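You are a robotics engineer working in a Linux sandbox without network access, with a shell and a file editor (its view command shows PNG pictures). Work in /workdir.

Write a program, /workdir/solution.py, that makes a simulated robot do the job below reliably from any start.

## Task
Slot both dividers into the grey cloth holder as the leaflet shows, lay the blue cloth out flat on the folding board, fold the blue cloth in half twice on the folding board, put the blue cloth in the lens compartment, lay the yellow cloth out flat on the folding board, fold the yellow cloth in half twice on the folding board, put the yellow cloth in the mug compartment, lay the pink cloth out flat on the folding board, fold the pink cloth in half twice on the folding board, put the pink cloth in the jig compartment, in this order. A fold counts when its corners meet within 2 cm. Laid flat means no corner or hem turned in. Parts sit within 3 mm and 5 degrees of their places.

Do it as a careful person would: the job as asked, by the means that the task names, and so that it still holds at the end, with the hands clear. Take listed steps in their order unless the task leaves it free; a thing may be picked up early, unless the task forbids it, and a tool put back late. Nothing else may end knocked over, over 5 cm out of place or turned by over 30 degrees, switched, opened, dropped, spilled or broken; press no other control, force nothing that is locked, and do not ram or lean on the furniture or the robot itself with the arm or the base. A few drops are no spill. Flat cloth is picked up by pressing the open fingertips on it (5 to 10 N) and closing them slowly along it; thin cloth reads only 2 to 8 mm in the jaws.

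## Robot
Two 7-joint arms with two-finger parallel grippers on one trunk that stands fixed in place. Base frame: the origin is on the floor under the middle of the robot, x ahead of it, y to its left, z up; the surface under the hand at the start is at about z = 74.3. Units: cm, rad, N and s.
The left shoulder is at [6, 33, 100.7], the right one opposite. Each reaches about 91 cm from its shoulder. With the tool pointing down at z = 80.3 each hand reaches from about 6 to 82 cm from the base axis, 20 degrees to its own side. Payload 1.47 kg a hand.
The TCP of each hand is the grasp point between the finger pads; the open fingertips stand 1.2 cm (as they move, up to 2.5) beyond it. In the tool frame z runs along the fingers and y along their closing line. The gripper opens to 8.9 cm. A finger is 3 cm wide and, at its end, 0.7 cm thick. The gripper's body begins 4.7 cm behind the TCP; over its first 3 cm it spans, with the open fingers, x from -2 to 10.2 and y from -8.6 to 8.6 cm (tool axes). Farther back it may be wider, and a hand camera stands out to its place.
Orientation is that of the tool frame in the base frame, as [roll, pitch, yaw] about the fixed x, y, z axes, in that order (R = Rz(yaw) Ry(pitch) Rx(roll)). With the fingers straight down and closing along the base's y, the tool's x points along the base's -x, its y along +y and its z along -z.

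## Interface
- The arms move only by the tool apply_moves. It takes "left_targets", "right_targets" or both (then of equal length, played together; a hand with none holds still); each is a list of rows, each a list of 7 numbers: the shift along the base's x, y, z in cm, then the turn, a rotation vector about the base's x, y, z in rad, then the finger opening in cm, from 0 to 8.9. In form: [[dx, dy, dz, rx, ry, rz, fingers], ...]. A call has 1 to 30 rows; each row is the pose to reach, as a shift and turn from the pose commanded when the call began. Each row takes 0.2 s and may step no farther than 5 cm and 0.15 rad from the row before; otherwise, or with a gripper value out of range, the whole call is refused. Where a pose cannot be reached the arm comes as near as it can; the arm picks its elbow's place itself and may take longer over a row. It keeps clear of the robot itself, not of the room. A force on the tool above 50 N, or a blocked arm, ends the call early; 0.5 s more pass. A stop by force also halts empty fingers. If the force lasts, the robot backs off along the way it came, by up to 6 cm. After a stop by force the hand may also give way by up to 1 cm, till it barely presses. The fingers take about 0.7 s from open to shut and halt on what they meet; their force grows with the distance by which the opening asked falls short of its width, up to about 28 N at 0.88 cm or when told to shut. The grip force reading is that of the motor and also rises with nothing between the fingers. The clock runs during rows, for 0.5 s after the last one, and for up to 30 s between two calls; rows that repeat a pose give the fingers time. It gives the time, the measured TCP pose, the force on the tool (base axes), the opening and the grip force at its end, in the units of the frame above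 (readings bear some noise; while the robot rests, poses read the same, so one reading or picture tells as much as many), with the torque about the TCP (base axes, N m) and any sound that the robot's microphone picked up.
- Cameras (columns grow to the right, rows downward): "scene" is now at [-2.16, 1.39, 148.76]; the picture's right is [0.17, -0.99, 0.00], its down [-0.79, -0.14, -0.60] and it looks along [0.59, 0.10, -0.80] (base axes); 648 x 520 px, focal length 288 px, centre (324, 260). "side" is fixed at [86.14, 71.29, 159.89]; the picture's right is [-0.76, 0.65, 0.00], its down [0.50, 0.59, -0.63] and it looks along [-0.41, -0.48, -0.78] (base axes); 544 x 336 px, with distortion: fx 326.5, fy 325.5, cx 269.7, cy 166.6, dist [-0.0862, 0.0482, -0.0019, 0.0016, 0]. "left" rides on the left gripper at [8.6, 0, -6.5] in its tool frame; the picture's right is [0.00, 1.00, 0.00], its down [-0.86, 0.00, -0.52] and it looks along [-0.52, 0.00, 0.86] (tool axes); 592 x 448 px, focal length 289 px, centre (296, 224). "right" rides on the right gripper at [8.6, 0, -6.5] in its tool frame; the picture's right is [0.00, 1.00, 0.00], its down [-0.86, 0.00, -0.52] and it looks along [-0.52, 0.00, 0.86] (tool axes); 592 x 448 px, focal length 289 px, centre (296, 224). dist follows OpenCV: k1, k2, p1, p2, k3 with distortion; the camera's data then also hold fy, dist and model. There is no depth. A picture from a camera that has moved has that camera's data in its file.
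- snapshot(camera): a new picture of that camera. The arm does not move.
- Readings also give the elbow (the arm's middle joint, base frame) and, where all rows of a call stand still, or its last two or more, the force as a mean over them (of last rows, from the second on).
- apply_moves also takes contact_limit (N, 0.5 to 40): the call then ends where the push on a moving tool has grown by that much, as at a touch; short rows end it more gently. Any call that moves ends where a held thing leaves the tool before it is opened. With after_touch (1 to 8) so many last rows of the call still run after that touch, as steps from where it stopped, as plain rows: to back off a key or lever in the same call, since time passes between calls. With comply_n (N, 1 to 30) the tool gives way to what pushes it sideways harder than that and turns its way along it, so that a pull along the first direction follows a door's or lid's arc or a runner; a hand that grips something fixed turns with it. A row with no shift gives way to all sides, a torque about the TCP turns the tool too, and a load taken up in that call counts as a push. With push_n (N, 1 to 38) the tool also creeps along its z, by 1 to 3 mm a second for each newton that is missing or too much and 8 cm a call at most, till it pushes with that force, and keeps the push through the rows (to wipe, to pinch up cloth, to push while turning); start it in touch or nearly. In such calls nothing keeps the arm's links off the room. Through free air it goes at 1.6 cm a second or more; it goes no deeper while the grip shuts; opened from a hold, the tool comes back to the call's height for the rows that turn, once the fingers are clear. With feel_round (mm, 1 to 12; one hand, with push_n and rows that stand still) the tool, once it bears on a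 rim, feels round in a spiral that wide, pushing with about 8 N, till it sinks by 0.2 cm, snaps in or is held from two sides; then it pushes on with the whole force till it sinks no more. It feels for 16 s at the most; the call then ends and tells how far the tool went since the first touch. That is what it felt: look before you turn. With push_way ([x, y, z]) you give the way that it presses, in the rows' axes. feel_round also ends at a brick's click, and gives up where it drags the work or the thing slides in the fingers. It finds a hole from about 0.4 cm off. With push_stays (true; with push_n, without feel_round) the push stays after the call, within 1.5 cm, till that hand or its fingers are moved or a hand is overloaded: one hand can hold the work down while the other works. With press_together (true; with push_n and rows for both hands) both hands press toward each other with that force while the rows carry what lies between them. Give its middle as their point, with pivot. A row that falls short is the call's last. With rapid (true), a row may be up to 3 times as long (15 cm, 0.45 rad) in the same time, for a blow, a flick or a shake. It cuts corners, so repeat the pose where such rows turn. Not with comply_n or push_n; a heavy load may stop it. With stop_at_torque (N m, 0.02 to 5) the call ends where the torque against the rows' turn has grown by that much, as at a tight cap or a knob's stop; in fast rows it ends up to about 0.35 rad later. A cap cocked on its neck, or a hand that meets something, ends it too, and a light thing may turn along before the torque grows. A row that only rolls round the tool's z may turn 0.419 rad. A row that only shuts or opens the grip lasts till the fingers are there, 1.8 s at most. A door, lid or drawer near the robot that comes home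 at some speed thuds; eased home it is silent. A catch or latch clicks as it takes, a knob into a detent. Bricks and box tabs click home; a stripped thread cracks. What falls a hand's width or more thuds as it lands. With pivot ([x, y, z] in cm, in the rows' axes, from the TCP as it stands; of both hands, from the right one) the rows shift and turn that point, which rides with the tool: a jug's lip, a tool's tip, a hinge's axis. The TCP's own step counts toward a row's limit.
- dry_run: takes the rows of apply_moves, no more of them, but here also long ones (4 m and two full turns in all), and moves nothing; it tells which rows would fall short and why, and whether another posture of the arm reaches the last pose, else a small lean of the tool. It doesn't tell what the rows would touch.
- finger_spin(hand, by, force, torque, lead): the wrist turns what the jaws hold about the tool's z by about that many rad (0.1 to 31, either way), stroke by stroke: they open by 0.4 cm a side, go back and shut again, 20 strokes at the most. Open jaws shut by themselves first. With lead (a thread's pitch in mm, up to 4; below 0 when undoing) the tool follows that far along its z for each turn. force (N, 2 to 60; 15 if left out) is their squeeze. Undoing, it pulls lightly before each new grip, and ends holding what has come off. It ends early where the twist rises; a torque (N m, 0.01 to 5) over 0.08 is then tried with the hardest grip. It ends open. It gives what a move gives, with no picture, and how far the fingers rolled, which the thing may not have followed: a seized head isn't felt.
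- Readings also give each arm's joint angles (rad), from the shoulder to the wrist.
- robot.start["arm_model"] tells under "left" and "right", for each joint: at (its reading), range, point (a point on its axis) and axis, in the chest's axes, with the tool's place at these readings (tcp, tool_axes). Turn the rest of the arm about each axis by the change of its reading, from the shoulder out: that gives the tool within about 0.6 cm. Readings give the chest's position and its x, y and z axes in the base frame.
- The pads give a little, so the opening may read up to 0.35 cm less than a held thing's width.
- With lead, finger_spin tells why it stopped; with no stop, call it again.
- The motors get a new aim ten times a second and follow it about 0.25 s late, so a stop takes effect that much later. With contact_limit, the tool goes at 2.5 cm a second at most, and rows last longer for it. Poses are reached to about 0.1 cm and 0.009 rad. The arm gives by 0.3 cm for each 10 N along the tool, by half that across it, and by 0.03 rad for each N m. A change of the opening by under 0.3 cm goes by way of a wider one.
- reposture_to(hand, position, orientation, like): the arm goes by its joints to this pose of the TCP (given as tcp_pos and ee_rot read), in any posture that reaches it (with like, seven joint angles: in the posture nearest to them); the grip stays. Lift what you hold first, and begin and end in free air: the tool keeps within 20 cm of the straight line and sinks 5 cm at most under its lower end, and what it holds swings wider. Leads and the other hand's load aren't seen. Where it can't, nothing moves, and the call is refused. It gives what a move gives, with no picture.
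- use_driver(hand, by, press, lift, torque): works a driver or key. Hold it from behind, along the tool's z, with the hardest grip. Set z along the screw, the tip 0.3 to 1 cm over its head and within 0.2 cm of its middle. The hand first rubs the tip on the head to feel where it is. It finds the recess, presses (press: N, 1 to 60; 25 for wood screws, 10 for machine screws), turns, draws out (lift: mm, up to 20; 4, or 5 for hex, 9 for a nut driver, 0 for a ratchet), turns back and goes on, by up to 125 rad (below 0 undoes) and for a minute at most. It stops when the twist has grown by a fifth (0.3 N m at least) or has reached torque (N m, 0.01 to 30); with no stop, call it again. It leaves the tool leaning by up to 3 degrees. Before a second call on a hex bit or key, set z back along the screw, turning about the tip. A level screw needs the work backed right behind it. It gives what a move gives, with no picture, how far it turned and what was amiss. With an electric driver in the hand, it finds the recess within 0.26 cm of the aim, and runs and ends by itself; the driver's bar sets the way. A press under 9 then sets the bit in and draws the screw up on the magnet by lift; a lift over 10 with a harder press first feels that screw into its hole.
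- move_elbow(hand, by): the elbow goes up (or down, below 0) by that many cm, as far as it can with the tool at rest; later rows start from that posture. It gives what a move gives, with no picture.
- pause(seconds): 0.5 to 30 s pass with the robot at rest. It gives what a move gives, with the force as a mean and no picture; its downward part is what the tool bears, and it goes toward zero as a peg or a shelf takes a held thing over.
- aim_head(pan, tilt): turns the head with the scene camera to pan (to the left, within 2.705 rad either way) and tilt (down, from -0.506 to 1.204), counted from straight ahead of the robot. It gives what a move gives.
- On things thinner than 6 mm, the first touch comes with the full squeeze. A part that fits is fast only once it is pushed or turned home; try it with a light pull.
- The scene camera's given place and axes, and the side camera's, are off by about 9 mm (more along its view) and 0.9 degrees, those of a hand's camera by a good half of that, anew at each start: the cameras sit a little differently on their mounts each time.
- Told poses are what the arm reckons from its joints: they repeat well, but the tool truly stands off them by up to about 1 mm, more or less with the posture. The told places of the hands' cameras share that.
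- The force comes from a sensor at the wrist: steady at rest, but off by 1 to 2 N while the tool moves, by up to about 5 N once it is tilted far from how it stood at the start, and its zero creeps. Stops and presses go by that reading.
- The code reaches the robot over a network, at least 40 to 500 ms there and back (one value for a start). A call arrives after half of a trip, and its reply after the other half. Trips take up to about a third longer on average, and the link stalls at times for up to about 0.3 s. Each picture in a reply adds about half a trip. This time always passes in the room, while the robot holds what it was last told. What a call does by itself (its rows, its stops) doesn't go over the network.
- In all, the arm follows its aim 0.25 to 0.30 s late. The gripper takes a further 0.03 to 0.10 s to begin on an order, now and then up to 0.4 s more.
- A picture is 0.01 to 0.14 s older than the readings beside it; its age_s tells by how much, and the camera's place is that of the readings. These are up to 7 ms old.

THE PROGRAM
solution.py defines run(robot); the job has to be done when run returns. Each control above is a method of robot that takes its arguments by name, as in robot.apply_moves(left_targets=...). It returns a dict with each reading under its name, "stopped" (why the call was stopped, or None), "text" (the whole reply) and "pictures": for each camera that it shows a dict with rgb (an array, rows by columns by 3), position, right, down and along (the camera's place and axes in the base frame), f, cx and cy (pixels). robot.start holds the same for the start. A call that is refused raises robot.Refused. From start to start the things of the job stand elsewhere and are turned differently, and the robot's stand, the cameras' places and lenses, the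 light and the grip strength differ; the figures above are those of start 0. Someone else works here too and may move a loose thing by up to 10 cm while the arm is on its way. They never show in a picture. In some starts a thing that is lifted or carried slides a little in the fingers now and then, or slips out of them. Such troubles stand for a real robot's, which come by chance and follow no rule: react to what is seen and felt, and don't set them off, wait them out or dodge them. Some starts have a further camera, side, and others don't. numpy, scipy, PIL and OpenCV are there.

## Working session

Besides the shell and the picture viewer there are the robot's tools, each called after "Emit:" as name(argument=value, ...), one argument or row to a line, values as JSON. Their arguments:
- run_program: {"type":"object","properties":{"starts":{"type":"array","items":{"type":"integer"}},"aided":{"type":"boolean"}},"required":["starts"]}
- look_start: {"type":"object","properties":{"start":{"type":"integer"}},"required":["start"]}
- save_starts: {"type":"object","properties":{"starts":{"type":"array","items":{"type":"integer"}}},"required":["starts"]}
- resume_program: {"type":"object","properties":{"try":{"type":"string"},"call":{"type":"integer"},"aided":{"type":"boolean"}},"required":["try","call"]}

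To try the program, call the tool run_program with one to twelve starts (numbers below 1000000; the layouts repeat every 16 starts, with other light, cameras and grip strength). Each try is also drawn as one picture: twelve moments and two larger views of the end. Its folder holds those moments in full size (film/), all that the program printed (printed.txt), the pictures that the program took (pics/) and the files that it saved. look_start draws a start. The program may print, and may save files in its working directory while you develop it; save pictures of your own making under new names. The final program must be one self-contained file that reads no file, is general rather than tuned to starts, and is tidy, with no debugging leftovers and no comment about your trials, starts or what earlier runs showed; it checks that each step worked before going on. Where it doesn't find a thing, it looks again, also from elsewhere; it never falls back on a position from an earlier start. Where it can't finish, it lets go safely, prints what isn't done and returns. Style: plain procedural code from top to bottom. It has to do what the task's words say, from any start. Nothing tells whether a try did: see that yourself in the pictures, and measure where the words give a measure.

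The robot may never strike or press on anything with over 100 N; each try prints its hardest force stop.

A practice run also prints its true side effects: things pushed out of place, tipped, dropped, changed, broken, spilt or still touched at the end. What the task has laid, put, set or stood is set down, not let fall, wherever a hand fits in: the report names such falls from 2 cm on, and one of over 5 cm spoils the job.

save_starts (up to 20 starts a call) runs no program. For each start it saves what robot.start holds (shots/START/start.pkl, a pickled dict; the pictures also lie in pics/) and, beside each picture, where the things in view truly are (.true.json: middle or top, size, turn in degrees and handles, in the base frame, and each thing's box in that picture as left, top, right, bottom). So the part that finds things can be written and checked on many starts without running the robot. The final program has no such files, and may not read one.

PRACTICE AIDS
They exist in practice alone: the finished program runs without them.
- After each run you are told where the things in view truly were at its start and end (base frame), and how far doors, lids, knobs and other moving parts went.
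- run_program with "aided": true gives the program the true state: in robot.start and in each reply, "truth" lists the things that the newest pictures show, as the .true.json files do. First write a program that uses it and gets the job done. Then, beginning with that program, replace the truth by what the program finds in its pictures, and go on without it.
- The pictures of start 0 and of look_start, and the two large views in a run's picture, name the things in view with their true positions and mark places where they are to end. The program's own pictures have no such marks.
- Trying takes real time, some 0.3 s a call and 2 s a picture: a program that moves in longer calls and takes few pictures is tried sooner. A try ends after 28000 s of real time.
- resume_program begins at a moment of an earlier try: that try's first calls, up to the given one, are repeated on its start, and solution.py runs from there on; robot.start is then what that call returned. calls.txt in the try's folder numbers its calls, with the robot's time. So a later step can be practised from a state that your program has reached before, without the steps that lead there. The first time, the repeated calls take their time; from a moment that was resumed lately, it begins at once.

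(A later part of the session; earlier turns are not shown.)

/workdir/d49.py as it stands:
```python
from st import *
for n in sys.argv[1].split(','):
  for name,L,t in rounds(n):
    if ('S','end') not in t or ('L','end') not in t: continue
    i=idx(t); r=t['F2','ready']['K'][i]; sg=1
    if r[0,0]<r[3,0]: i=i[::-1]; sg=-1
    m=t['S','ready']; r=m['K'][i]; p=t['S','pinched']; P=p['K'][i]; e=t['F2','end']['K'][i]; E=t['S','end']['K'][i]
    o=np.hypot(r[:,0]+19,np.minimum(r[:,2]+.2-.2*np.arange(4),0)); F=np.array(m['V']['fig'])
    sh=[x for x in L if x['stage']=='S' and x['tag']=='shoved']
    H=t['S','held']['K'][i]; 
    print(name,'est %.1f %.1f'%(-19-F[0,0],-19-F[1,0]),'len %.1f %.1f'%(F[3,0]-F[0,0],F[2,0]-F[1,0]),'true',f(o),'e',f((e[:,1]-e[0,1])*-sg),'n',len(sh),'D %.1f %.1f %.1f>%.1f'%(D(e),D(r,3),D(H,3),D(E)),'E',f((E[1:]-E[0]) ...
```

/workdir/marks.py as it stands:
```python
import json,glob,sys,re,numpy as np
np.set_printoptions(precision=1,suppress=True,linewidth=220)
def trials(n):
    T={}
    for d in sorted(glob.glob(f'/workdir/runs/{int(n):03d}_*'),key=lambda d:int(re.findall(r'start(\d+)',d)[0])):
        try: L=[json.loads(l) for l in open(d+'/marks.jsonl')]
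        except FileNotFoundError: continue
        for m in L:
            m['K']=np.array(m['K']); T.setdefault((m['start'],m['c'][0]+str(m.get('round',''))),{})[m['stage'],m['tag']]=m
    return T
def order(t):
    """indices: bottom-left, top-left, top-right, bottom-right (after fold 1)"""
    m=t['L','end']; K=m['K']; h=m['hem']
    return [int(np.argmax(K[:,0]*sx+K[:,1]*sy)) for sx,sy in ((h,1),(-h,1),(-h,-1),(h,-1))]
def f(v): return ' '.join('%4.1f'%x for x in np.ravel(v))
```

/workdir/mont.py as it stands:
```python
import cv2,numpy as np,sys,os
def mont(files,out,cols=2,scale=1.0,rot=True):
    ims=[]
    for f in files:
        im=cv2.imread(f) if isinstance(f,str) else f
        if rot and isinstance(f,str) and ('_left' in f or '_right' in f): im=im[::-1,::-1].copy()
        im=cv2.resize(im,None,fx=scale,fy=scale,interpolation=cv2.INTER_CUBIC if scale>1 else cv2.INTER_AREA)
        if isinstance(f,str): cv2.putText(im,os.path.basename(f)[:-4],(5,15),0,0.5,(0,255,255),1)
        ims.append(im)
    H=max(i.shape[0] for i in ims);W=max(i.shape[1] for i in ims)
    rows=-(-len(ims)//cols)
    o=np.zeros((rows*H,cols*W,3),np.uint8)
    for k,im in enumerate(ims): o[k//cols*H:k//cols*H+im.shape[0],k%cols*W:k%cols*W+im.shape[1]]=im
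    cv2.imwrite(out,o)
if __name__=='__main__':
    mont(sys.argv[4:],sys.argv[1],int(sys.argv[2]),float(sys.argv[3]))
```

```bash
cd /workdir && cat src/20_camera.py src/30_survey.py | head -330; cat mk.sh; cat exp/e29.py; cat exp/e28.py; cat ed.py; cat hue3.py
```

```text
# ---------------------------------------------------------------- seeing

def photo(job, camera):
    return dict(job["robot"].snapshot(camera=camera)["pictures"][camera], camera=camera)


def mounted(picture, mounts):
    """The picture with its camera's place and axes corrected for how it sits on its mount."""
    mount = mounts.get(picture["camera"], np.zeros(6))
    axes = np.column_stack([picture["right"], picture["down"], picture["along"]])
    return dict(picture, eye=picture["position"] + axes @ mount[:3],
                axes=axes @ Rotation.from_rotvec(mount[3:6]).as_matrix())


def look(job, camera):
    return mounted(photo(job, camera), job["mount"])


def project(view, points):
    local = (np.asarray(points, float) - view["eye"]) @ view["axes"]
    return local[..., :2] / np.maximum(local[..., 2:], 1e-3) * view["f"] + [view["cx"], view["cy"]] - 0.5


def rays(view, pixels):
    flat = (np.asarray(pixels, float) + 0.5 - [view["cx"], view["cy"]]) / view["f"]
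    return np.concatenate([flat, np.ones_like(flat[..., :1])], axis=-1) @ view["axes"].T


def on_level(view, pixels, z):
    way = rays(view, pixels)
    return view["eye"] + way * (z - view["eye"][2]) / way[..., 2:]


def in_picture(view, pixels, margin=2):
    size = np.array(view["rgb"].shape[1::-1])
    return np.all((pixels >= margin) & (pixels <= size - 1 - margin), axis=-1)


def level_grid(low, high, z, per_cm):
    """Points of a level rectangle, with x along the columns and y along the rows."""
    xs, ys = np.meshgrid(*(np.arange(a, b, 1 / per_cm) for a, b in zip(low, high)))
    return np.dstack([xs, ys, np.full_like(xs, z)])


def resample(view, image, points):
    """What an image of this view shows at a grid of points, and which of them it shows."""
    pixels = np.clip(project(view, points), -9, 9999).astype(np.float32)
    return cv2.remap(image, pixels[..., 0], pixels[..., 1], cv2.INTER_LINEAR), in_picture(view, pixels)


def viewing_pose(job, hand, target, height, yaw, slant):
    """A pose whose camera looks down on the target past the open fingers, as steeply as it can."""
    target = np.asarray(target, float)[:3]
    outward = heading(azimuth(job, hand, target))
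    for more in np.arange(0, 0.8, 0.04):
        q = pose((0, 0), 0, yaw, 0.33 * heading(yaw) + slant + more * outward, WIDE)
        axes = tool_axes(q)
        q[:3] = target - axes @ (height * np.array([-np.sin(0.33), 0, np.cos(0.33)]) + CAMERA_AT)
        if stretch(job, hand, q) < ARM_LENGTH - 3:
            break
    return q


def look_at(job, hand, target, height=34.0, yaw=None, slant=(0.0, 0.0)):
    ahead = azimuth(job, hand, target)
    yaw = ahead if yaw is None else wrapped(yaw, ahead)
    for _ in range(2):
        arrived = move(job, {hand: viewing_pose(job, hand, target, height, yaw, slant)}, hold=2)
        untwist(job, hand)
        if arrived:
            break
    return look(job, hand)


def colourfulness(view, colour):
    """Per pixel, the saturation if the hue is that of the named colour, and else zero."""
    hue, spread = HUES[colour]
    hsv = cv2.cvtColor(cv2.GaussianBlur(view["rgb"].astype(np.float32), (0, 0), 0.7), cv2.COLOR_RGB2HSV)
    near = np.abs(wrapped(hsv[..., 0], hue, 360) - hue) < spread
    return hsv[..., 1] * near * (hsv[..., 2] > 20)


def patches(mask, least):
    """Outlines of a mask's patches of at least so many pixels, the largest first."""
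    found = cv2.findContours(mask.astype(np.uint8), cv2.RETR_EXTERNAL, cv2.CHAIN_APPROX_NONE)[0]
    return sorted((c[:, 0] for c in found if cv2.contourArea(c) >= least), key=cv2.contourArea, reverse=True)


def middle_of(outline):
    moments = cv2.moments(np.asarray(outline, np.float32))
    return np.array([moments["m10"], moments["m01"]]) / moments["m00"]


# ---------------------------------------------------------------- board and holder

def thin_lines(view):
    """Per pixel, how much brighter it is than a dark, grey ground close around it."""
    grey = cv2.GaussianBlur(view["rgb"].astype(np.float32).mean(axis=2), (0, 0), 0.7)
    ground = cv2.morphologyEx(grey, cv2.MORPH_OPEN, np.ones((7, 7)))
    return (grey - ground) / (ground + 10)


def find_board(view, levels):
    """The folding board's frame, from its white grid, at the one of these heights that fits its size best; or None."""
    lines, patch = thin_lines(view), level_grid((-20, -20), (20.1, 20.1), 0, 2)
    grids = [level_grid((5, -90), (100, 90), z, 4) for z in levels]
    maps = [cv2.GaussianBlur(np.minimum(resample(view, lines, points)[0], 0.12), (0, 0), 1.2)[::2, ::2] for points in grids]
    best, frame = 0.7, None
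    for yaw in np.radians(np.arange(-44, 46, 2)):
        local = np.abs(into_frame(np.array([0, 0, 0, yaw]), patch.reshape(-1, 3))[:, :2])
        off = np.minimum(local, np.abs(local - GRID)).min(axis=1)
        inside = local.max(axis=1) < GRID + 1
        pattern = np.exp(-(off / 0.6) ** 2) * inside
        pattern = (pattern - pattern[inside].mean()) * inside
        pattern = (pattern / pattern[pattern > 0].sum() / 0.04).reshape(patch.shape[:2])
        for points, image in zip(grids, maps):
            _, score, _, (i, j) = cv2.minMaxLoc(cv2.filter2D(image, -1, pattern, borderType=cv2.BORDER_CONSTANT))
            if score > best:
                best, frame = score, np.append(points[2 * j, 2 * i], yaw)
    return frame


def board_crossings(view, frame):
    """The crossings of the board's white lines, as pairs of place on the board and pixel."""
    lines = thin_lines(view)
    across = np.arange(-0.9, 0.91, 0.03)
    along = np.concatenate([np.arange(-11.5, -1, 0.1), np.arange(1.1, 11.55, 0.1)])
    fitted = {}
    for axis, place in itertools.product((0, 1), (-GRID, 0, GRID)):
        local = np.zeros((len(along), len(across), 3))
        local[..., axis], local[..., 1 - axis] = np.meshgrid(place + across, along)
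        strip, seen = resample(view, lines, from_frame(frame, local.reshape(-1, 3)).reshape(local.shape))
        strip = gaussian_filter1d(strip.reshape(-1, 7, len(across)).mean(axis=1), 2, axis=1)
        good = seen.reshape(len(strip), -1).all(axis=1) & (strip.max(axis=1) - np.median(strip, axis=1) > 0.06)
        weight = np.maximum(strip - 0.6 * strip.max(axis=1, keepdims=True), 0) + 1e-9
        found, at = weight @ across / weight.sum(axis=1), along.reshape(-1, 7).mean(axis=1)
        for slack in (0.4, 0.15, 0.06, 0.06):
            if good.sum() < 17:
                break
            line = np.polyfit(at[good], found[good], 1)
            good &= np.abs(np.polyval(line, at) - found) < slack
        else:
            fitted[axis, place] = line + [0, place]
    pairs = []
    for x, y in itertools.product((-GRID, 0, GRID), repeat=2):
        if (0, x) in fitted and (1, y) in fitted:
            (a, b), (c, d) = fitted[0, x], fitted[1, y]
            crossing = np.append(np.linalg.solve([[1, -a], [-c, 1]], [b, d]), 0)
            pairs.append(((x, y, 0), project(view, from_frame(frame, crossing))))
    return pairs


def find_labels(view, z):
    """The middles of the coloured labels on the holder's floor that this view shows whole."""
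    found = {}
    for colour in LABELS:
        for outline in patches(colourfulness(view, colour) > (0.42 if colour == "yellow" else 0.3), 60):
            if not in_picture(view, outline).all():
                continue
            hull = cv2.convexHull(on_level(view, outline, z)[:, :2].astype(np.float32))
            short, long = sorted(cv2.minAreaRect(hull)[1])
            if abs(short - 4) < 0.9 and abs(long - 10) < 1 and cv2.contourArea(hull) > 0.85 * short * long:
                found[colour] = np.append(middle_of(hull), z)
    return found


def holder_frame(labels):
    """The holder's frame from two or three of its labels, or None if they do not fit it."""
    if len(labels) < 2:
        return None
    seen = np.array(list(labels.values()))
    own = np.array([LABELS[colour] for colour in labels])
    a, b = (own - own.mean(axis=0)) @ [1, 1j, 0], (seen - seen.mean(axis=0)) @ [1, 1j, 0]
    frame = np.array([0, 0, 0, np.angle(np.vdot(a, b))])
    frame[:3] = (seen - from_frame(frame, own)).mean(axis=0)
    return frame if np.abs(seen - from_frame(frame, own)).max() < 1.0 else None


def calibrate(job, sightings):
    """Fit both hand cameras' mounts and the frames of board and holder to all sightings."""
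    def unpack(x):
        mounts = {"left": x[:6], "right": x[6:12]}
        return mounts, {"board": np.insert(x[12:15], 2, job["board"][2]), "holder": x[15:19]}

    def misfit(x):
        mounts, frames = unpack(x)
        errors = [x[:12] / np.tile([0.6, 0.6, 0.6, 0.012, 0.012, 0.012], 2) * 1.5]
        for picture, thing, pairs in sightings:
            own, pixels = map(np.array, zip(*pairs))
            errors.append((project(mounted(picture, mounts), from_frame(frames[thing], own)) - pixels).ravel())
        return np.concatenate(errors)

    first = np.concatenate([np.zeros(12), job["board"][[0, 1, 3]], job["holder"]])
    fit = least_squares(misfit, first, loss="soft_l1", x_scale="jac")
    job["mount"], frames = unpack(fit.x)
    job.update(frames)
    return np.median(np.abs(fit.fun[12:]))


def parked(job, hand):
    """A pose that leaves the board to the other hand and in view of the head."""
    place = from_frame(job["board"], [-3, 36 * SIDE[hand], 30])
    return pose(place, place[2], azimuth(job, hand, place), opening=WIDE)


def park(job, hands=HANDS):
    ways = {h: parked(job, h) for h in hands}
    ways = {h: q for h, q in ways.items() if np.linalg.norm((q - job["pose"][h])[:3]) > 2}
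    if ways:
        move(job, ways)
    for hand in hands:
        untwist(job, hand)


def head_search(job, finder):
    """What the finder makes of the head's picture, turning the head if need be, or None."""
    found = finder(look(job, "scene"))
    if found is None:
        first = job["reply"]["head pan, tilt"]
        for pan in (0.45, -0.45, 0.9, -0.9):
            job["robot"].aim_head(pan=first[0] + pan, tilt=first[1])
            found = finder(look(job, "scene"))
            if found is not None:
                break
        job["robot"].aim_head(pan=first[0], tilt=first[1])
    return found


def hand_search(job, finder, places):
    """What the finder makes of a close look at one of these places, or None."""
    for place in places:
        hand = min(HANDS, key=lambda h: np.linalg.norm(parked(job, h)[:3] - place))
        park(job, [OTHER[hand]])
        found = finder(look_at(job, hand, place, 46))
        if found is not None:
            return found
    return None


def locate_board(job):
    """Look for the board with the head till it is seen in the same place with the hands out of the way."""
    def finder(view):
        return find_board(view, WORK_LEVEL + np.array([0, -3, 3]))

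    for _ in range(5):
        seen = head_search(job, finder)
        if seen is None:
            move(job, {h: changed(job["pose"][h], by=(0, 12 * SIDE[h], 0)) for h in HANDS})
        elif "board" in job and np.linalg.norm((seen - job["board"])[:2]) < 4:
            return
        else:
            job["board"] = changed(seen, z=WORK_LEVEL)
            park(job)
    raise Unfinished("the folding board is not to be seen")


def locate_holder(job):
    def finder(view):
        return holder_frame(find_labels(view, job["board"][2]))

    job["holder"] = head_search(job, finder)
    if job["holder"] is None:
        job["holder"] = hand_search(job, finder, from_frame(job["board"], [[0, y, 0] for y in (-35, -50, 35)]))
    if job["holder"] is None:
        raise Unfinished("the cloth holder is not to be seen")


def views_round(job, hand, frame, height):
    """Looks at a place from both sides with the hand turned alike, and from above with it turned."""
    ahead = azimuth(job, hand, frame)
    for swing, aside in ((-1.3, 0), (0, -12), (0, 12), (1.3, 0)):
        target = frame[:3] + np.append(aside * heading(ahead + np.pi / 2), 0)
        yield look_at(job, hand, target, height, ahead + swing, -0.1 * heading(ahead + swing))


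def front_edge(job, pictures):
    """Where the table ends in front of the board: the place along the board's x at which the brightness jumps."""
    local = level_grid((-28, -14), (-BOARD / 2 - 0.7, 14), -BOARD_THICK, 10)
    points = from_frame(job["board"], local.reshape(-1, 3)).reshape(local.shape)
    jumps = 0
    for picture in pictures:
        grey, seen = resample(mounted(picture, job["mount"]), picture["rgb"].astype(np.float32).mean(axis=2), points)
        jumps += (np.diff(grey, axis=1) * (seen[:, 1:] & seen[:, :-1])).sum(axis=0)
    return local[0, np.abs(gaussian_filter1d(jumps, 1)).argmax(), 0] + 0.05


def survey(job):
    """Find board and holder, feel the board's height and calibrate the hand cameras on them."""
    locate_board(job)
    locate_holder(job)
    sightings = []
    job["level"] = {}
    for hand in HANDS:
        park(job, [OTHER[hand]])
        for view in views_round(job, hand, job["board"], 38):
            seen = find_board(view, WORK_LEVEL + np.arange(-3, 4))
            if seen is not None and np.linalg.norm((seen - job["board"])[:2]) < 7:
                job["board"] = changed(seen, z=WORK_LEVEL)
                sightings.append((view, "board", board_crossings(view, seen)))
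        if not any(pairs and picture["camera"] == hand for picture, _, pairs in sightings):
            raise Unfinished("the folding board is not to be seen from close by")
        move(job, {hand: within_reach(job, hand, pose(job["board"], job["board"][2] + 3, job["pose"][hand][3] - 0.7))})
        touch_down(job, hand, job["board"][2] - 3, step=0.45)
        job["level"][hand] = job["pose"][hand][2]
        rise(job, [hand], job["level"][hand] + 15)
    for view in views_round(job, "right", job["holder"], 30):
        labels = find_labels(view, job["holder"][2])
        sightings.append((view, "holder", [(LABELS[c], project(view, labels[c])) for c in labels]))
    job["board"][2] = np.mean(list(job["level"].values()))
    job["table"] = job["board"][2] - BOARD_THICK
    if calibrate(job, [s for s in sightings if s[2]]) > 2:
        raise Unfinished("the views of board and holder do not agree")
    job["front"] = front_edge(job, [picture for picture, thing, _ in sightings if thing == "board"])


#!/bin/bash
cd /workdir; cat src/*.py exp/dbg.py "$@" > solution.py; python3 -m py_compile solution.py; python3 undefined.py solution.py; date
END = 2600
def variants(job, colour, n): pass
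_find_cloth = find_cloth
def find_cloth(job, *a):
    if job["reply"]["time"] > END: raise Unfinished("time")
    return _find_cloth(job, *a)
END = 2500
def variants(job, colour, n): pass
_find_cloth = find_cloth
def find_cloth(job, *a):
    if job["reply"]["time"] > END: raise Unfinished("time")
    return _find_cloth(job, *a)
_allowed = allowed_gap
def allowed_gap(attempt):
    return 0 if DBG["colour"] == "pink" and DBG["stage"] == "S" else _allowed(attempt)
import re,glob
def sub(name, new):
    for path in glob.glob('/workdir/src/*.py'):
        s=open(path).read()
        m=re.search(r'^def '+name+r'\(.*?(?=^def |^# -----|\Z)', s, re.S|re.M)
        if m:
            open(path,'w').write(s[:m.start()]+(new.strip('\n')+'\n\n\n' if new.strip() else '')+s[m.end():]); return
    raise KeyError(name)
def rep(old, new):
    hits=[p for p in glob.glob('/workdir/src/*.py') for _ in range(open(p).read().count(old))]
    assert len(hits)==1,(old,hits)
    s=open(hits[0]).read(); open(hits[0],'w').write(s.replace(old,new))
from off import *
bad=0;N=0
for n in (54,55,56,57):
  for d in runs(n):
    for k in range(14,20):
        try: p=load(f'{d}/p{k:03d}.pkl')
        except Exception: continue
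        if 'green divider' not in p['T'] or 'holder' not in p['known']: continue
        c=np.array(p['T']['green divider']['centre'])
        if p['camera']!='scene' and (not 2<c[0]-p['eye'][0]<16 or abs(c[1]-p['eye'][1])>8): continue
        r=find_divider(p,'green',78.9,5 if p['camera']=='scene' else 1.5); N+=1
        if r is None or np.abs(r[:2]-c[:2]).max()>(3 if p['camera']=='scene' else .3) or '268' in d: print(d,k,p['camera'],None if r is None else r[:2]-c[:2])
print(N)
p=load('runs/057_start268/p020.pkl'); hsv=cv2.cvtColor(cv2.GaussianBlur(p['rgb'].astype(np.float32),(0,0),.7),cv2.COLOR_RGB2HSV)
for c in LABELS:
    u,v=project(p,np.array(p['T'][c+' cloth']['centre'])-[0,3,0]).astype(int); a=hsv[v-15:v+15,max(u-15,0):u+15].reshape(-1,3); print(c,np.percentile(wrapped(a[:,0],HUES[c][0],360),[2,50,98]),np.percentile(a[:,1],[2,50,98]))
```

```bash
cd /workdir && cat exp/c3.py; cat fin.py; cat lp.py; cat lp2.py; cat u.py; cat exp/nodiv.py
```

```text
import os, json
START = int(os.getcwd().split("start")[-1].split("_")[0]) if "start" in os.getcwd() else 0
def mark(job, c, tag):
    t = truth(c + " cloth")
    if t is None: return
    with open("marks.jsonl", "a") as f:
        f.write(json.dumps(dict(start=START, c=c, round=DBG.get("round", 0), call=DBG["calls"], pic=DBG["n"], stage=DBG.get("stage"), tag=tag, K=rnd(np.array(t["own_corners"]) - job["board"][:3]), open=t["lies_open"], top=round(t["top_z"] - 74.3, 1),
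            hands={h: rnd(job["pose"][h][:3] - job["board"][:3]) + [job["reply"][h + "_opening"]] for h in HANDS}, V=V, t=job["reply"]["time"])) + "\n")
def snap(job, hands, tag):
    old = DBG.get("tag"); DBG["tag"] = "z " + tag
    for h in hands: photo(job, h)
    DBG["tag"] = old
def stage(name, c):
    DBG["stage"] = name; DBG["colour"] = c; DBG["tag"] = name + " " + c
def closeup(job, hand, c, xy, tag):
    old = DBG.get("tag"); DBG["tag"] = "c " + tag + " " + c
    look_at(job, hand, [*xy, job["board"][2]], 19)
    DBG["tag"] = old
def corners(c): return np.array(truth(c + " cloth")["own_corners"])[:, :2]
import glob,re,subprocess
s=''.join(open(f).read() for f in sorted(glob.glob('/workdir/src/*.py')))
s='\n'.join(l for l in s.split('\n') if not l.endswith('#D'))
s=re.sub(r'\n{4,}','\n\n\n',s); s=re.sub(r'(# -{20,}.*)\n\n\n',r'\1\n\n',s).rstrip()+'\n'
open('/workdir/solution.py','w').write(s)
for n in re.findall(r'^def (\w+)',s,re.M)+re.findall(r'^([A-Z_]+) =',s,re.M):
    if len(re.findall(r'\b'+n+r'\b',s))<2 and n!='run': print('unused',n)
print([(i+1,len(l)) for i,l in enumerate(s.split('\n')) if len(l)>125],len(s.split('\n')))
subprocess.run('python3 -m py_compile solution.py; python3 undefined.py solution.py; date',shell=True,cwd='/workdir')
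from off import *
from st import rounds
ims=[]
for name,L,t in rounds(57):
    ms=[m for m in L if m['stage']=='L' and re.match('turn|spread',m['tag']) and m['open']>.955]
    if len(ms)<4: continue
    for m in ms[:8]:
        p=load(f"runs/057_start{m['start']}/p{m['pic']:03d}.pkl"); b=p['known']['board']
        im=resample(p,p['rgb'],level_grid(b[:2]-16,b[:2]+16,b[2],6))[0].copy()
        for j,q in enumerate(m['K']): cv2.circle(im,tuple(int(x) for x in (q[:2]+16)*6),2,[(255,0,0),(0,255,0),(255,255,255),(0,0,0)][j],-1)
        ims.append(label(up(im),name+' '+m['tag']))
    ims+=[0*ims[-1]]*(-len(ims)%8)
mont(ims,'view/a.png',8,1)
from off import *
from st import rounds
# dog-ears: corner height, set-back from the outline, bluntness
for n in (55,56,57):
  for name,L,t in rounds(n):
    ms=[m for m in L if m['stage']=='L' and re.match('turn|end',m['tag']) and m['open']>.955 and m['pic']]
    s=''
    for m in ms[:5]:
        p=load(f"runs/0{n}_start{m['start']}/p{m['pic']:03d}.pkl"); b=p['known']['board']
        o=cloth_outline(p,m['c'],b[2]+.2)
        box = cv2.boxPoints(cv2.minAreaRect(o.astype(np.float32)))
        dg = [unit(c - box.mean(axis=0)) for c in box]; tips = np.array([o[(o @ w).argmax()] for w in dg])
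        bl=[np.ptp(cross(o[(tip - o) @ w < 1], w)) for tip, w in zip(tips, dg)]; j=int(np.argmax(bl))
        K=m['K']+b[:3]; k=np.linalg.norm(K[:,:2]-tips[j],axis=1).argmin()
        if m['tag']!='end' or bl[j]>3 or len(ms)>2: s+=' | %s a%.2f bl%.1f s%.1f in%.1f z%.1f'%(m['tag'][0],area_of(o)/676,bl[j],side_lengths(tips).min(),(tips[j]-K[k,:2])@dg[j],K[k,2]-b[2])
    if s: print(name+s)
from st import *
# u.py N : story of each round
for name,L,t in rounds(sys.argv[1]):
    s=name+' '
    i=idx(t) if ('L','end') in t else None
    for m in L:
        g,st=m['tag'],m['stage']; o=min(99,int(100*m['open'])); K=m['K']
        if re.match('fetch|pull$|turn|spread|unfold|wipe',g): s+=g[0]+'%d'%o
        elif g=='peel': s+=' P%d'%o
        elif g in ('stays','came'): s+='+-'[g=='came']
        elif g=='hooked': s+='[%.2f %.2f]'%(m['V']['roll'],min(h[3] for h in m['hands'].values()))
        elif g=='end' and st=='L': s+=' flat%d'%o
        elif g=='end' and st=='F1': K=K[i]; s+=' F1 %.1f %.1f'%(D(K[:2]),D(K[2:]))
        elif g=='end': s+=' %s %.1f'%(st,D(K))+(' (%.1f)'%D(K,3) if st=='S' else '')
    print(s,'@%d'%L[-1]['t'],*[L[-1]['V'].get(k) for k in sys.argv[2:]])
def slot_divider(job, colour): pass
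```

```bash
cd /workdir && cat d45.py; for n in 55 56 57; do python3 d45.py $n; done; python3 d49.py 57 | cut -c1-220
```

```text
from st import *
for st,h in (('F2','left'),('S','right')):
  R=[]
  for n in sys.argv[1].split(','):
    for name,L,t in rounds(n):
      if (st,'pat') not in t or (st,'end') not in t: continue
      m=t[st,'pat']; K=t[st,'end']['K']; g=t.get((st,'gap'),{}).get('V',{}).get('gap',-1)
      R.append((D(K),'%.1f/%.1f:%.2f'%(D(K),g,m['hands'][h][2])))
  print(st,' '.join(s for _,s in sorted(R)))
F2 0.5/0.4:0.50 0.7/0.4:0.48 0.9/0.6:0.50 0.9/0.7:0.61 1.0/1.0:0.50 1.0/0.8:0.53 1.0/0.9:0.46 1.2/1.2:0.50 1.2/1.1:0.49 1.2/1.1:0.51 1.3/0.5:0.52 1.3/1.3:0.49 1.3/1.3:0.50 1.3/1.4:0.50 1.3/1.2:0.48 1.4/1.1:0.46 1.6/0.8:0.55 1.7/1.6:0.47 1.7/0.6:0.51 1.8/1.8:0.51 2.1/2.1:0.50 2.1/1.7:0.47 2.1/2.0:0.55 2.2/2.3:0.62 2.2/1.6:0.48 2.4/2.5:0.53 2.7/0.8:0.46 2.7/1.5:0.57 4.8/0.9:0.46
S 0.7/0.6:0.59 0.8/0.1:0.65 1.0/0.9:0.58 1.0/0.9:0.57 1.1/0.5:0.66 1.1/0.9:0.58 1.1/0.6:0.59 1.1/0.6:0.64 1.1/0.8:0.61 1.2/1.2:0.61 1.4/1.3:0.58 1.5/1.6:0.59 1.6/0.8:0.57 1.6/1.5:0.60 1.6/0.2:0.59 2.1/2.1:0.64 2.1/2.2:0.53 2.2/1.6:0.63 2.3/0.0:0.46 2.5/2.4:1.39 2.5/3.2:0.58 2.6/2.6:0.62 3.1/1.8:0.52 3.5/0.3:0.53
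F2 0.6/0.4:0.52 0.7/0.4:0.52 0.7/0.5:0.60 0.8/0.7:0.50 0.9/0.9:0.56 0.9/0.7:0.54 1.0/0.8:0.50 1.1/0.5:0.53 1.3/1.0:0.56 1.3/0.6:0.45 1.3/1.1:0.53 1.4/1.2:0.44 1.4/1.4:0.46 1.4/1.0:0.40 1.4/0.9:0.50 1.4/1.3:0.57 1.5/1.5:0.44 1.5/1.1:0.50 1.5/1.4:0.51 1.6/1.6:0.52 1.6/1.6:0.46 1.7/1.0:0.57 1.7/0.7:0.52 1.7/1.7:0.50 1.9/2.0:0.55 1.9/1.7:0.38 1.9/2.0:0.58 2.1/2.2:0.50 2.1/2.3:0.52 2.2/0.8:0.54 2.3/1.8:0.44 2.6/2.0:0.45 2.8/0.8:0.52 3.3/-1.0:0.56 3.7/0.8:0.40 13.8/-1.0:0.47
S 0.4/0.4:0.59 0.6/0.4:0.66 0.8/0.3:0.59 0.9/0.8:0.68 1.1/0.8:0.60 1.1/0.5:0.59 1.1/0.8:0.59 1.3/0.9:0.67 1.4/1.4:0.48 1.5/1.3:0.67 1.5/1.6:0.64 1.5/1.5:0.57 1.5/1.0:0.58 1.6/1.0:0.56 1.7/0.9:0.62 1.7/1.5:0.54 1.8/1.3:0.63 1.9/1.8:0.60 2.1/1.5:0.57 2.2/0.8:0.74 2.2/0.1:0.62 2.3/1.9:0.63 2.4/2.0:0.61 2.7/2.3:0.41 3.1/0.8:0.60 3.3/0.0:0.92 3.4/2.4:0.58 3.4/0.9:0.55 3.7/1.6:0.60
F2 0.6/0.5:0.54 0.6/0.6:0.56 0.7/0.2:0.52 0.7/0.8:0.47 0.8/0.4:0.53 0.9/0.9:0.52 1.1/0.6:0.50 1.1/0.5:0.54 1.1/0.8:0.58 1.1/1.0:0.51 1.1/1.0:0.53 1.2/1.1:0.52 1.2/1.4:0.36 1.3/0.6:0.51 1.3/1.3:0.52 1.4/1.3:0.50 1.5/1.6:0.52 1.5/1.6:0.55 1.6/1.5:0.50 1.6/1.5:0.51 1.6/0.7:0.52 1.7/-1.0:0.52 1.8/1.4:0.51 2.2/1.8:0.54 2.2/1.2:0.55 2.4/0.4:0.49 2.4/1.4:0.30 2.5/2.6:0.50 2.6/0.9:0.56 4.6/1.2:0.52 5.0/5.0:0.27 8.2/-1.0:0.39
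S 0.8/0.7:0.59 0.9/0.7:0.59 0.9/0.0:0.63 1.1/0.5:0.56 1.2/0.5:0.61 1.2/1.1:0.54 1.3/1.3:0.62 1.3/1.3:0.63 1.4/0.9:0.58 1.6/1.4:0.68 1.6/1.6:0.58 1.6/1.5:0.60 1.7/0.1:0.56 1.7/1.8:0.59 1.8/1.6:0.58 1.8/0.5:0.61 1.9/1.8:0.48 1.9/0.8:0.54 1.9/2.0:0.58 2.1/2.0:0.59 2.1/2.0:0.38 2.3/1.6:0.66 2.3/1.5:0.39 2.4/0.1:0.57 2.4/2.5:0.62 2.9/1.3:0.79 4.9/1.9:0.72
256b0 est 2.3 2.2 len 13.1 12.9 true  1.8  1.1  2.0  2.4 e -0.0 -0.9  0.1  0.3 n 1 D 1.3 2.4 1.7>1.7 E -0.3 -0.6  0.4  0.8  0.2  1.0
256b1 est 2.4 2.2 len 13.2 12.6 true  2.2  2.4  2.6  2.1 e  0.0  0.2  0.3 -0.2 n 1 D 1.5 1.7 1.9>1.8 E  0.8  0.1 -1.0  0.2 -0.9  0.1
256y0 est 2.5 2.5 len 13.6 12.0 true  3.0  2.2  2.8  1.8 e  0.0 -0.8 -0.2 -1.1 n 2 D 1.6 2.0 1.7>1.6 E -0.1 -0.7 -0.7 -0.3 -1.3 -0.9
256p0 est 2.3 2.4 len 13.2 13.2 true  1.8  1.3  1.5  2.7 e -0.0 -0.5 -0.4  0.6 n 1 D 1.3 1.7 1.8>1.9 E  0.1  0.4  0.3 -0.6 -1.2  0.6
256p2 est 2.4 2.3 len 13.7 11.7 true  1.3  2.0  2.6  2.2 e -0.0  0.7  1.1  0.6 n 1 D 1.8 2.3 2.4>1.8 E -1.2  0.3 -1.2 -1.4 -1.1 -0.9
258b0 est 2.0 2.1 len 13.3 13.0 true  1.3  1.8  2.3  2.0 e  0.0  0.5  0.9  0.6 n 1 D 1.6 2.0 2.1>1.9 E  0.6  0.1 -0.6  0.8 -1.1  0.9
258b1 est 2.1 1.8 len 13.2 11.3 true  1.0  2.2  1.3  1.9 e  0.0  1.1  0.2  0.6 n 1 D 1.1 1.6 2.2>1.2 E  0.2  0.8 -0.1 -0.2 -0.8  0.8
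259b1 est 2.5 2.0 len 13.4 13.3 true  0.2  1.7  2.3  1.7 e  0.0  1.8  2.4  1.7 n 1 D 2.6 2.7 2.6>1.9 E  1.2  1.1  1.3  1.4  0.4  1.6
259y0 est 2.4 2.1 len 13.1 12.2 true  2.5  2.6  2.5  2.8 e -0.0 -0.1 -0.2 -0.0 n 1 D 0.6 1.8 1.3>0.8 E -0.7 -0.4 -0.7 -0.4 -0.1  0.0
259p2 est 2.5 2.3 len 13.1 13.3 true  1.7  1.7  0.4  2.3 e -0.0 -0.2 -1.4  0.2 n 1 D 1.6 2.0 2.2>1.4 E  0.2  0.0  0.6  0.4 -0.8  0.6
260b0 est 2.4 2.1 len 13.3 12.5 true  2.0  2.1  2.5  2.1 e  0.0  0.0  0.3 -0.4 n 1 D 0.7 1.9 1.2>1.3 E  0.6  0.1 -0.3  1.0 -0.1  0.7
260y1 est 2.6 2.5 len 13.4 12.4 true  2.6  2.5  2.5  1.7 e -0.0 -0.2 -0.2 -1.0 n 2 D 1.2 2.4 1.5>1.6 E -1.1  0.6  0.3  0.3 -0.1 -0.7
260p0 est 2.5 2.4 len 13.1 12.4 true  1.6  2.7  2.5  2.5 e -0.0  0.9  0.9  0.7 n 1 D 1.1 1.9 1.8>1.2 E -1.0 -0.1 -0.9  0.4 -1.1  0.5
261b0 est 2.4 2.4 len 13.5 12.8 true  1.9  2.0  1.8  2.5 e  0.0  0.0  0.1  0.3 n 2 D 4.6 4.8 4.8>4.9 E  0.9  1.0 -4.0  1.5 -0.9  1.8
261b1 est 2.3 2.1 len 13.0 12.8 true  2.0  2.1  1.4  2.1 e -0.0  0.1 -1.1  0.3 n 1 D 1.5 2.1 2.1>2.1 E  0.2  0.1 -0.7 -0.6  0.6  1.0
261b2 est 2.6 2.4 len 13.4 12.7 true  2.1  1.9  0.4  2.1 e  0.0 -0.3 -2.1  0.0 n 2 D 2.2 2.2 3.0>2.3 E  1.0 -0.5  0.3 -1.8 -0.3  0.4
261y0 est 2.6 2.2 len 13.6 12.9 true  1.8  2.1  2.2  1.6 e  0.0  0.2  0.2 -0.4 n 1 D 1.1 1.5 1.4>2.4 E  1.0 -1.0  1.3 -1.3  1.2 -2.1
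263b0 est 2.2 2.1 len 13.1 12.3 true  1.8  2.3  2.3  2.5 e -0.0  0.5  0.4  0.2 n 1 D 0.6 1.8 1.4>1.7 E  0.5  1.5  0.6  1.5  0.7  1.5
266b0 est 2.6 2.2 len 12.7 12.8 true  2.0  2.4  2.1  1.7 e  0.0  0.3 -0.1 -0.7 n 1 D 1.1 1.3 1.0>1.3 E  0.1 -0.3 -0.6 -0.5 -0.5 -1.2
266y1 est 2.3 2.4 len 13.1 11.6 true  2.7  3.0  3.2  3.5 e -0.0 -0.2 -0.0 -0.4 n 2 D 0.7 3.1 3.4>2.9 E -1.4  1.8 -1.0  2.4 -0.7  2.8
266p0 est 2.4 2.5 len 13.4 12.2 true  0.5  1.6  0.2  2.3 e -0.0  1.0 -1.2  1.1 n 1 D 2.4 2.5 2.9>2.4 E -0.3  0.3  1.4 -1.4 -0.8 -1.0
269b0 est 2.2 1.8 len 13.1 12.0 true  2.2  2.0  0.1  1.7 e -0.0 -0.4 -2.3 -0.7 n 1 D 2.4 2.8 1.7>2.3 E -0.5 -0.4  0.9 -2.1  1.0 -0.5
269y1 est 2.1 1.8 len 13.1 13.1 true  1.3  1.5  1.6  2.2 e  0.0  0.2  0.3  0.7 n 1 D 1.2 1.2 2.1>2.1 E -0.6 -0.1 -1.1  0.0 -1.6  1.3
270b0 est 2.1 2.3 len 12.8 12.8 true  2.2  1.7  2.4  2.6 e -0.0 -0.5 -0.0  0.1 n 1 D 1.1 1.2 1.6>1.1 E -0.3 -0.4 -1.1  0.0 -0.5  0.1
271b0 est 2.8 2.2 len 13.4 12.3 true  2.4  2.2  2.6  2.2 e  0.0 -0.1  0.2 -0.4 n 1 D 0.9 1.1 1.1>0.9 E -0.5 -0.1  0.4  0.0 -0.4 -0.1
271y0 est 2.4 2.5 len 13.3 12.6 true  2.5  2.0  2.3  1.5 e  0.0 -0.5 -0.4 -1.3 n 2 D 1.4 1.5 0.9>1.6 E  0.4 -1.1  0.7 -1.1  0.1 -1.6
271p4 est 2.4 2.0 len 13.4 13.1 true  1.2  2.0  2.0  1.7 e  0.0  0.7  0.7  0.5 n 1 D 0.8 1.2 1.6>0.9 E  0.7  0.6  0.3  0.4  0.1  0.1
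```

```bash
cd /workdir && python3 u.py 57 | sed 's/\[[^]]*\]/./g' | cut -c1-170; cat off.py st.py
```

```text
256b0 f47t57s77 flat99 F1 0.6 1.4 F2 1.3 S 1.7 (1.9)u28 P26...+ P44..+ @788
256b1 s71 flat98 F1 1.6 1.0 F2 1.5 S 1.8 (1.9) @1095
256y0 f33s59 flat99 F1 1.6 0.6 F2 1.6 S 1.6 (1.8) @1411
256p0 f54t85s85 flat99 F1 1.1 0.6 F2 1.3 S 1.9 (1.9)u28 P51.+ @1826
256p1 s63 flat99 F1 5.6 0.3 F2 8.2 P30.+ P35.+ @2125
256p2 t49s49 flat99 F1 1.4 0.9 F2 1.8 S 1.8 (1.9)u28 P28.+ @2514
258b0 f44s76 flat99 F1 1.4 0.5 F2 1.6 S 1.9 (1.9)u26 P26.+ P39..+ @689
258b1 t52s52t53s53t54s53t96s95t98s98t98s97t98s99t98 flat97 F1 1.7 1.1 F2 1.1 S 1.2 (1.5) @1698
258y0 f32f37s64t68s70t78s81t90s90t99s98t99s98t99s98t99 @2491
259b0 f50s75t99s98t99s99 flat99 @610
259b1 t99s99t99s99 flat99 F1 1.2 1.8 F2 2.6 S 1.9 (2.0) @1086
259y0 f33s59 flat99 F1 0.4 1.0 F2 0.6 S 0.8 (1.6) @1410
259p0 f56t86s86 flat99 F1 1.6 1.5 P50..+ @1752
259p1 s67 flat99 F1 0.5 1.3 F2 2.2 P27.+ P42...+ @2152
259p2 s70 flat97 F1 0.5 1.2 F2 1.6 S 1.4 (1.6)u28 @2497
260b0 f50s85 flat99 F1 1.4 0.5 F2 0.7 S 1.3 (1.3) @507
260y0 f31s54t72s72 flat99 F1 5.0 0.4 P51.+ @893
260y1 s72 flat99 F1 0.9 1.6 F2 1.2 S 1.6 (2.0) @1207
260p0 f99t94s94 flat99 F1 1.0 1.1 F2 1.1 S 1.2 (1.4)u26 P26.+ P33.+ @1717
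260p1 t33t32s33t32s32s32p32t35s36t39s38t37s38t38s37p35s37t35s36 @2549
261b0 f44s77 flat99 F1 1.4 0.2 F2 4.6 S 4.9 (5.0)u25 P27.+ P47.+ @661
261b1 s78 flat97 F1 0.3 1.0 F2 1.5 S 2.1 (2.3)u26 P28.+ P51..+ @1153
261b2 s76 flat99 F1 1.0 0.7 F2 2.2 S 2.3 (2.3) @1453
261y0 f30t66s72 flat97 F1 1.6 0.6 F2 1.1 S 2.4 (2.6)u26 P32..- P40..+ @2007
261y1 s74 flat98 F1 1.9 0.8 P52... @2273
261y2  P48...t49s52t48 @2471
263b0 f44t90s91 flat99 F1 0.6 1.4 F2 0.6 S 1.7 (1.9)u26 P26.+ P42..+ @772
263b1 s68t96s98 flat98 @1071
263b2 s96t99s99t98s97t99s98t99s97t99s98t98s99t99s98t98s98t98s99t99s99t99s98t99s99 @2563
264b0 f47t93s95t99s99t99s99t99s99t99s99t99s99t99s99t97s95t99s99t98s99t99s99t99s99t99s98t98s99t98s99t99s99t99s99t99s99t99s99t99 @2483
266b0 f52t53s62 flat98 F1 1.2 0.4 F2 1.1 S 1.3 (1.5) @643
266y0 f32t61s62 flat99 F1 0.4 0.7 F2 1.7 P28.+ P43.+ @1092
266y1 s56t84s84 flat98 F1 0.3 1.5 F2 0.7 S 2.9 (3.0) @1582
266p0 f54t81s82t99s99t99s99t99 flat99 F1 0.4 2.2 F2 2.4 S 2.4 (2.5)u28 P41.+ @2394
266p1 t64s64 @2515
269b0 f52s75t79s79 flat98 F1 0.7 2.2 F2 2.4 S 2.3 (2.4) @727
269y0 f32t65s68t94s93 flat99 F1 4.6 1.8 F2 5.0 P28..+ P43.+ @1331
269y1 s66t65s70t72s74t54s64t63s71t90s90t99s98t99s98 flat97 F1 0.8 0.9 F2 1.2 S 2.1 (2.1)u30 @2488
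270b0 f46t92s91 flat99 F1 0.5 1.3 F2 1.1 S 1.1 (1.1) @761
270y0 f34s64t84s86t97s97 flat98 F1 1.6 1.9 P51... @1342
270y1  P51...s51t51s50p52t46s48t52s50 P50..-t38s37t61s62t96s96 flat98 F1 1.0 0.6 @2547
271b0 f49t94s93 flat99 F1 1.1 0.3 F2 0.9 S 0.9 (1.1) @558
271y0 f34t69s71 flat99 F1 1.4 0.6 F2 1.4 S 1.6 (1.7) @918
271p0 f55t89s91 flat99 @1157
271p1 t98 flat99 @1325
271p2  flat99 F1 0.6 1.3 F2 2.5 P27.+ P41.+ @1582
271p3 s70t89s90 flat98 F1 2.3 0.4 P51.+ @1920
271p4 s73 flat98 F1 0.9 0.9 F2 0.8 S 0.9 (1.0)u25 P44..+ @2369
271p5 s72 flat96 F1 1.4 0.7 @2534
"""offline helpers: loads src/*.py into this namespace"""
import glob,pickle,os,sys,re
exec(''.join(open(f).read() for f in sorted(glob.glob('/workdir/src/*.py'))))
from mont import mont
np.set_printoptions(precision=2,suppress=True,linewidth=200)
def load(f):
    p=pickle.load(open(f,'rb')); p['rgb']=cv2.imdecode(p['rgb'],1); p['file']=f
    T=p.get('truth'); p['T']={t['name']:t for t in (T['things'] if isinstance(T,dict) else T or [])}
    return mounted(p,p['mount'])
def loadall(d): return [load(f) for f in sorted(glob.glob(d+'/p[0-9]*.pkl'))]
def runs(n): return sorted(glob.glob(f'/workdir/runs/{int(n):03d}_*'),key=lambda d:int(re.findall(r'start(\d+)',d)[0]))
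def up(im):
    """level grid image (x cols, y rows) -> robot's view (x up, y left), BGR"""
    im=im.swapaxes(0,1)[::-1,::-1]
    return np.ascontiguousarray(im[...,::-1]) if im.ndim==3 else cv2.cvtColor(np.ascontiguousarray(im),cv2.COLOR_GRAY2BGR)
def label(im,t,y=14): cv2.putText(im,str(t),(3,y),0,0.45,(0,0,0),3); cv2.putText(im,str(t),(3,y),0,0.45,(0,255,255),1); return im
def pic(p): return label(np.ascontiguousarray(p['rgb'][::-1,::-1,::-1] if p['camera']!='scene' else p['rgb'][...,::-1]),f"{p['file'][-17:-4]} {p['tag']}")
from marks import *
D=lambda K,n=2:np.linalg.norm((K[:,None]-K[None])[...,:n],axis=2).max()
def rounds(n):
    for d in sorted(glob.glob(f'/workdir/runs/{int(n):03d}_*'),key=lambda d:int(d.split('start')[-1])):
        try: A=[json.loads(l) for l in open(d+'/marks.jsonl')]
        except FileNotFoundError: continue
        for m in A: m['K']=np.array(m['K'])
        for c in ('blue','yellow','pink'):
            for r in range(20):
                L=[m for m in A if m['c']==c and m['round']==r]
                if L: yield '%3d%s%d'%(L[0]['start'],c[0],r),L,{(m['stage'],m['tag']):m for m in L}
def idx(t):
    K=t['L','end']['K']; return [int(np.argmax(K[:,0]*sx+K[:,1]*sy)) for sx,sy in ((-1,1),(1,1),(1,-1),(-1,-1))]
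if __name__=='__main__':
  for name,L,t in rounds(sys.argv[1]):
    acts=''.join(m['tag'][0]+('%d'%min(99,100*m['open']) if len(sys.argv)>2 else '') for m in L if m['stage']=='L' and re.match('fetch|pull$|turn|spread|unfold|wipe|comb|over',m['tag']))
    s=name+' %-6s'%acts
    if ('L','end') in t: s+=' %.2f'%t['L','end']['open']; i=idx(t)
    if ('F1','end') in t:
        K=t['F1','end']['K'][i]; s+=' F1 %s |%s z%.1f'%(f((K[1]-K[0])[:2]),f((K[2]-K[3])[:2]),K[:,2].max())
    elif ('F1','servo') in t: V=t['F1','servo']['V']; s+=' abort %s %s'%(f(V['seen_left']),f(V['seen_right']))
    if ('F2','end') in t:
        K=t['F2','end']['K'][i]; s+=' F2 %s z%.1f D %.1f'%(f((K[3]-K[0])[:2]),K[:,2].max(),D(K))
    if ('S','end') in t: K=t['S','end']['K']; s+=' S %.1f (%.1f)'%(D(K),D(K,3))
    print(s,'@%d'%L[-1]['t'],*[L[-1]['V'].get(k) for k in sys.argv[3:]])
```

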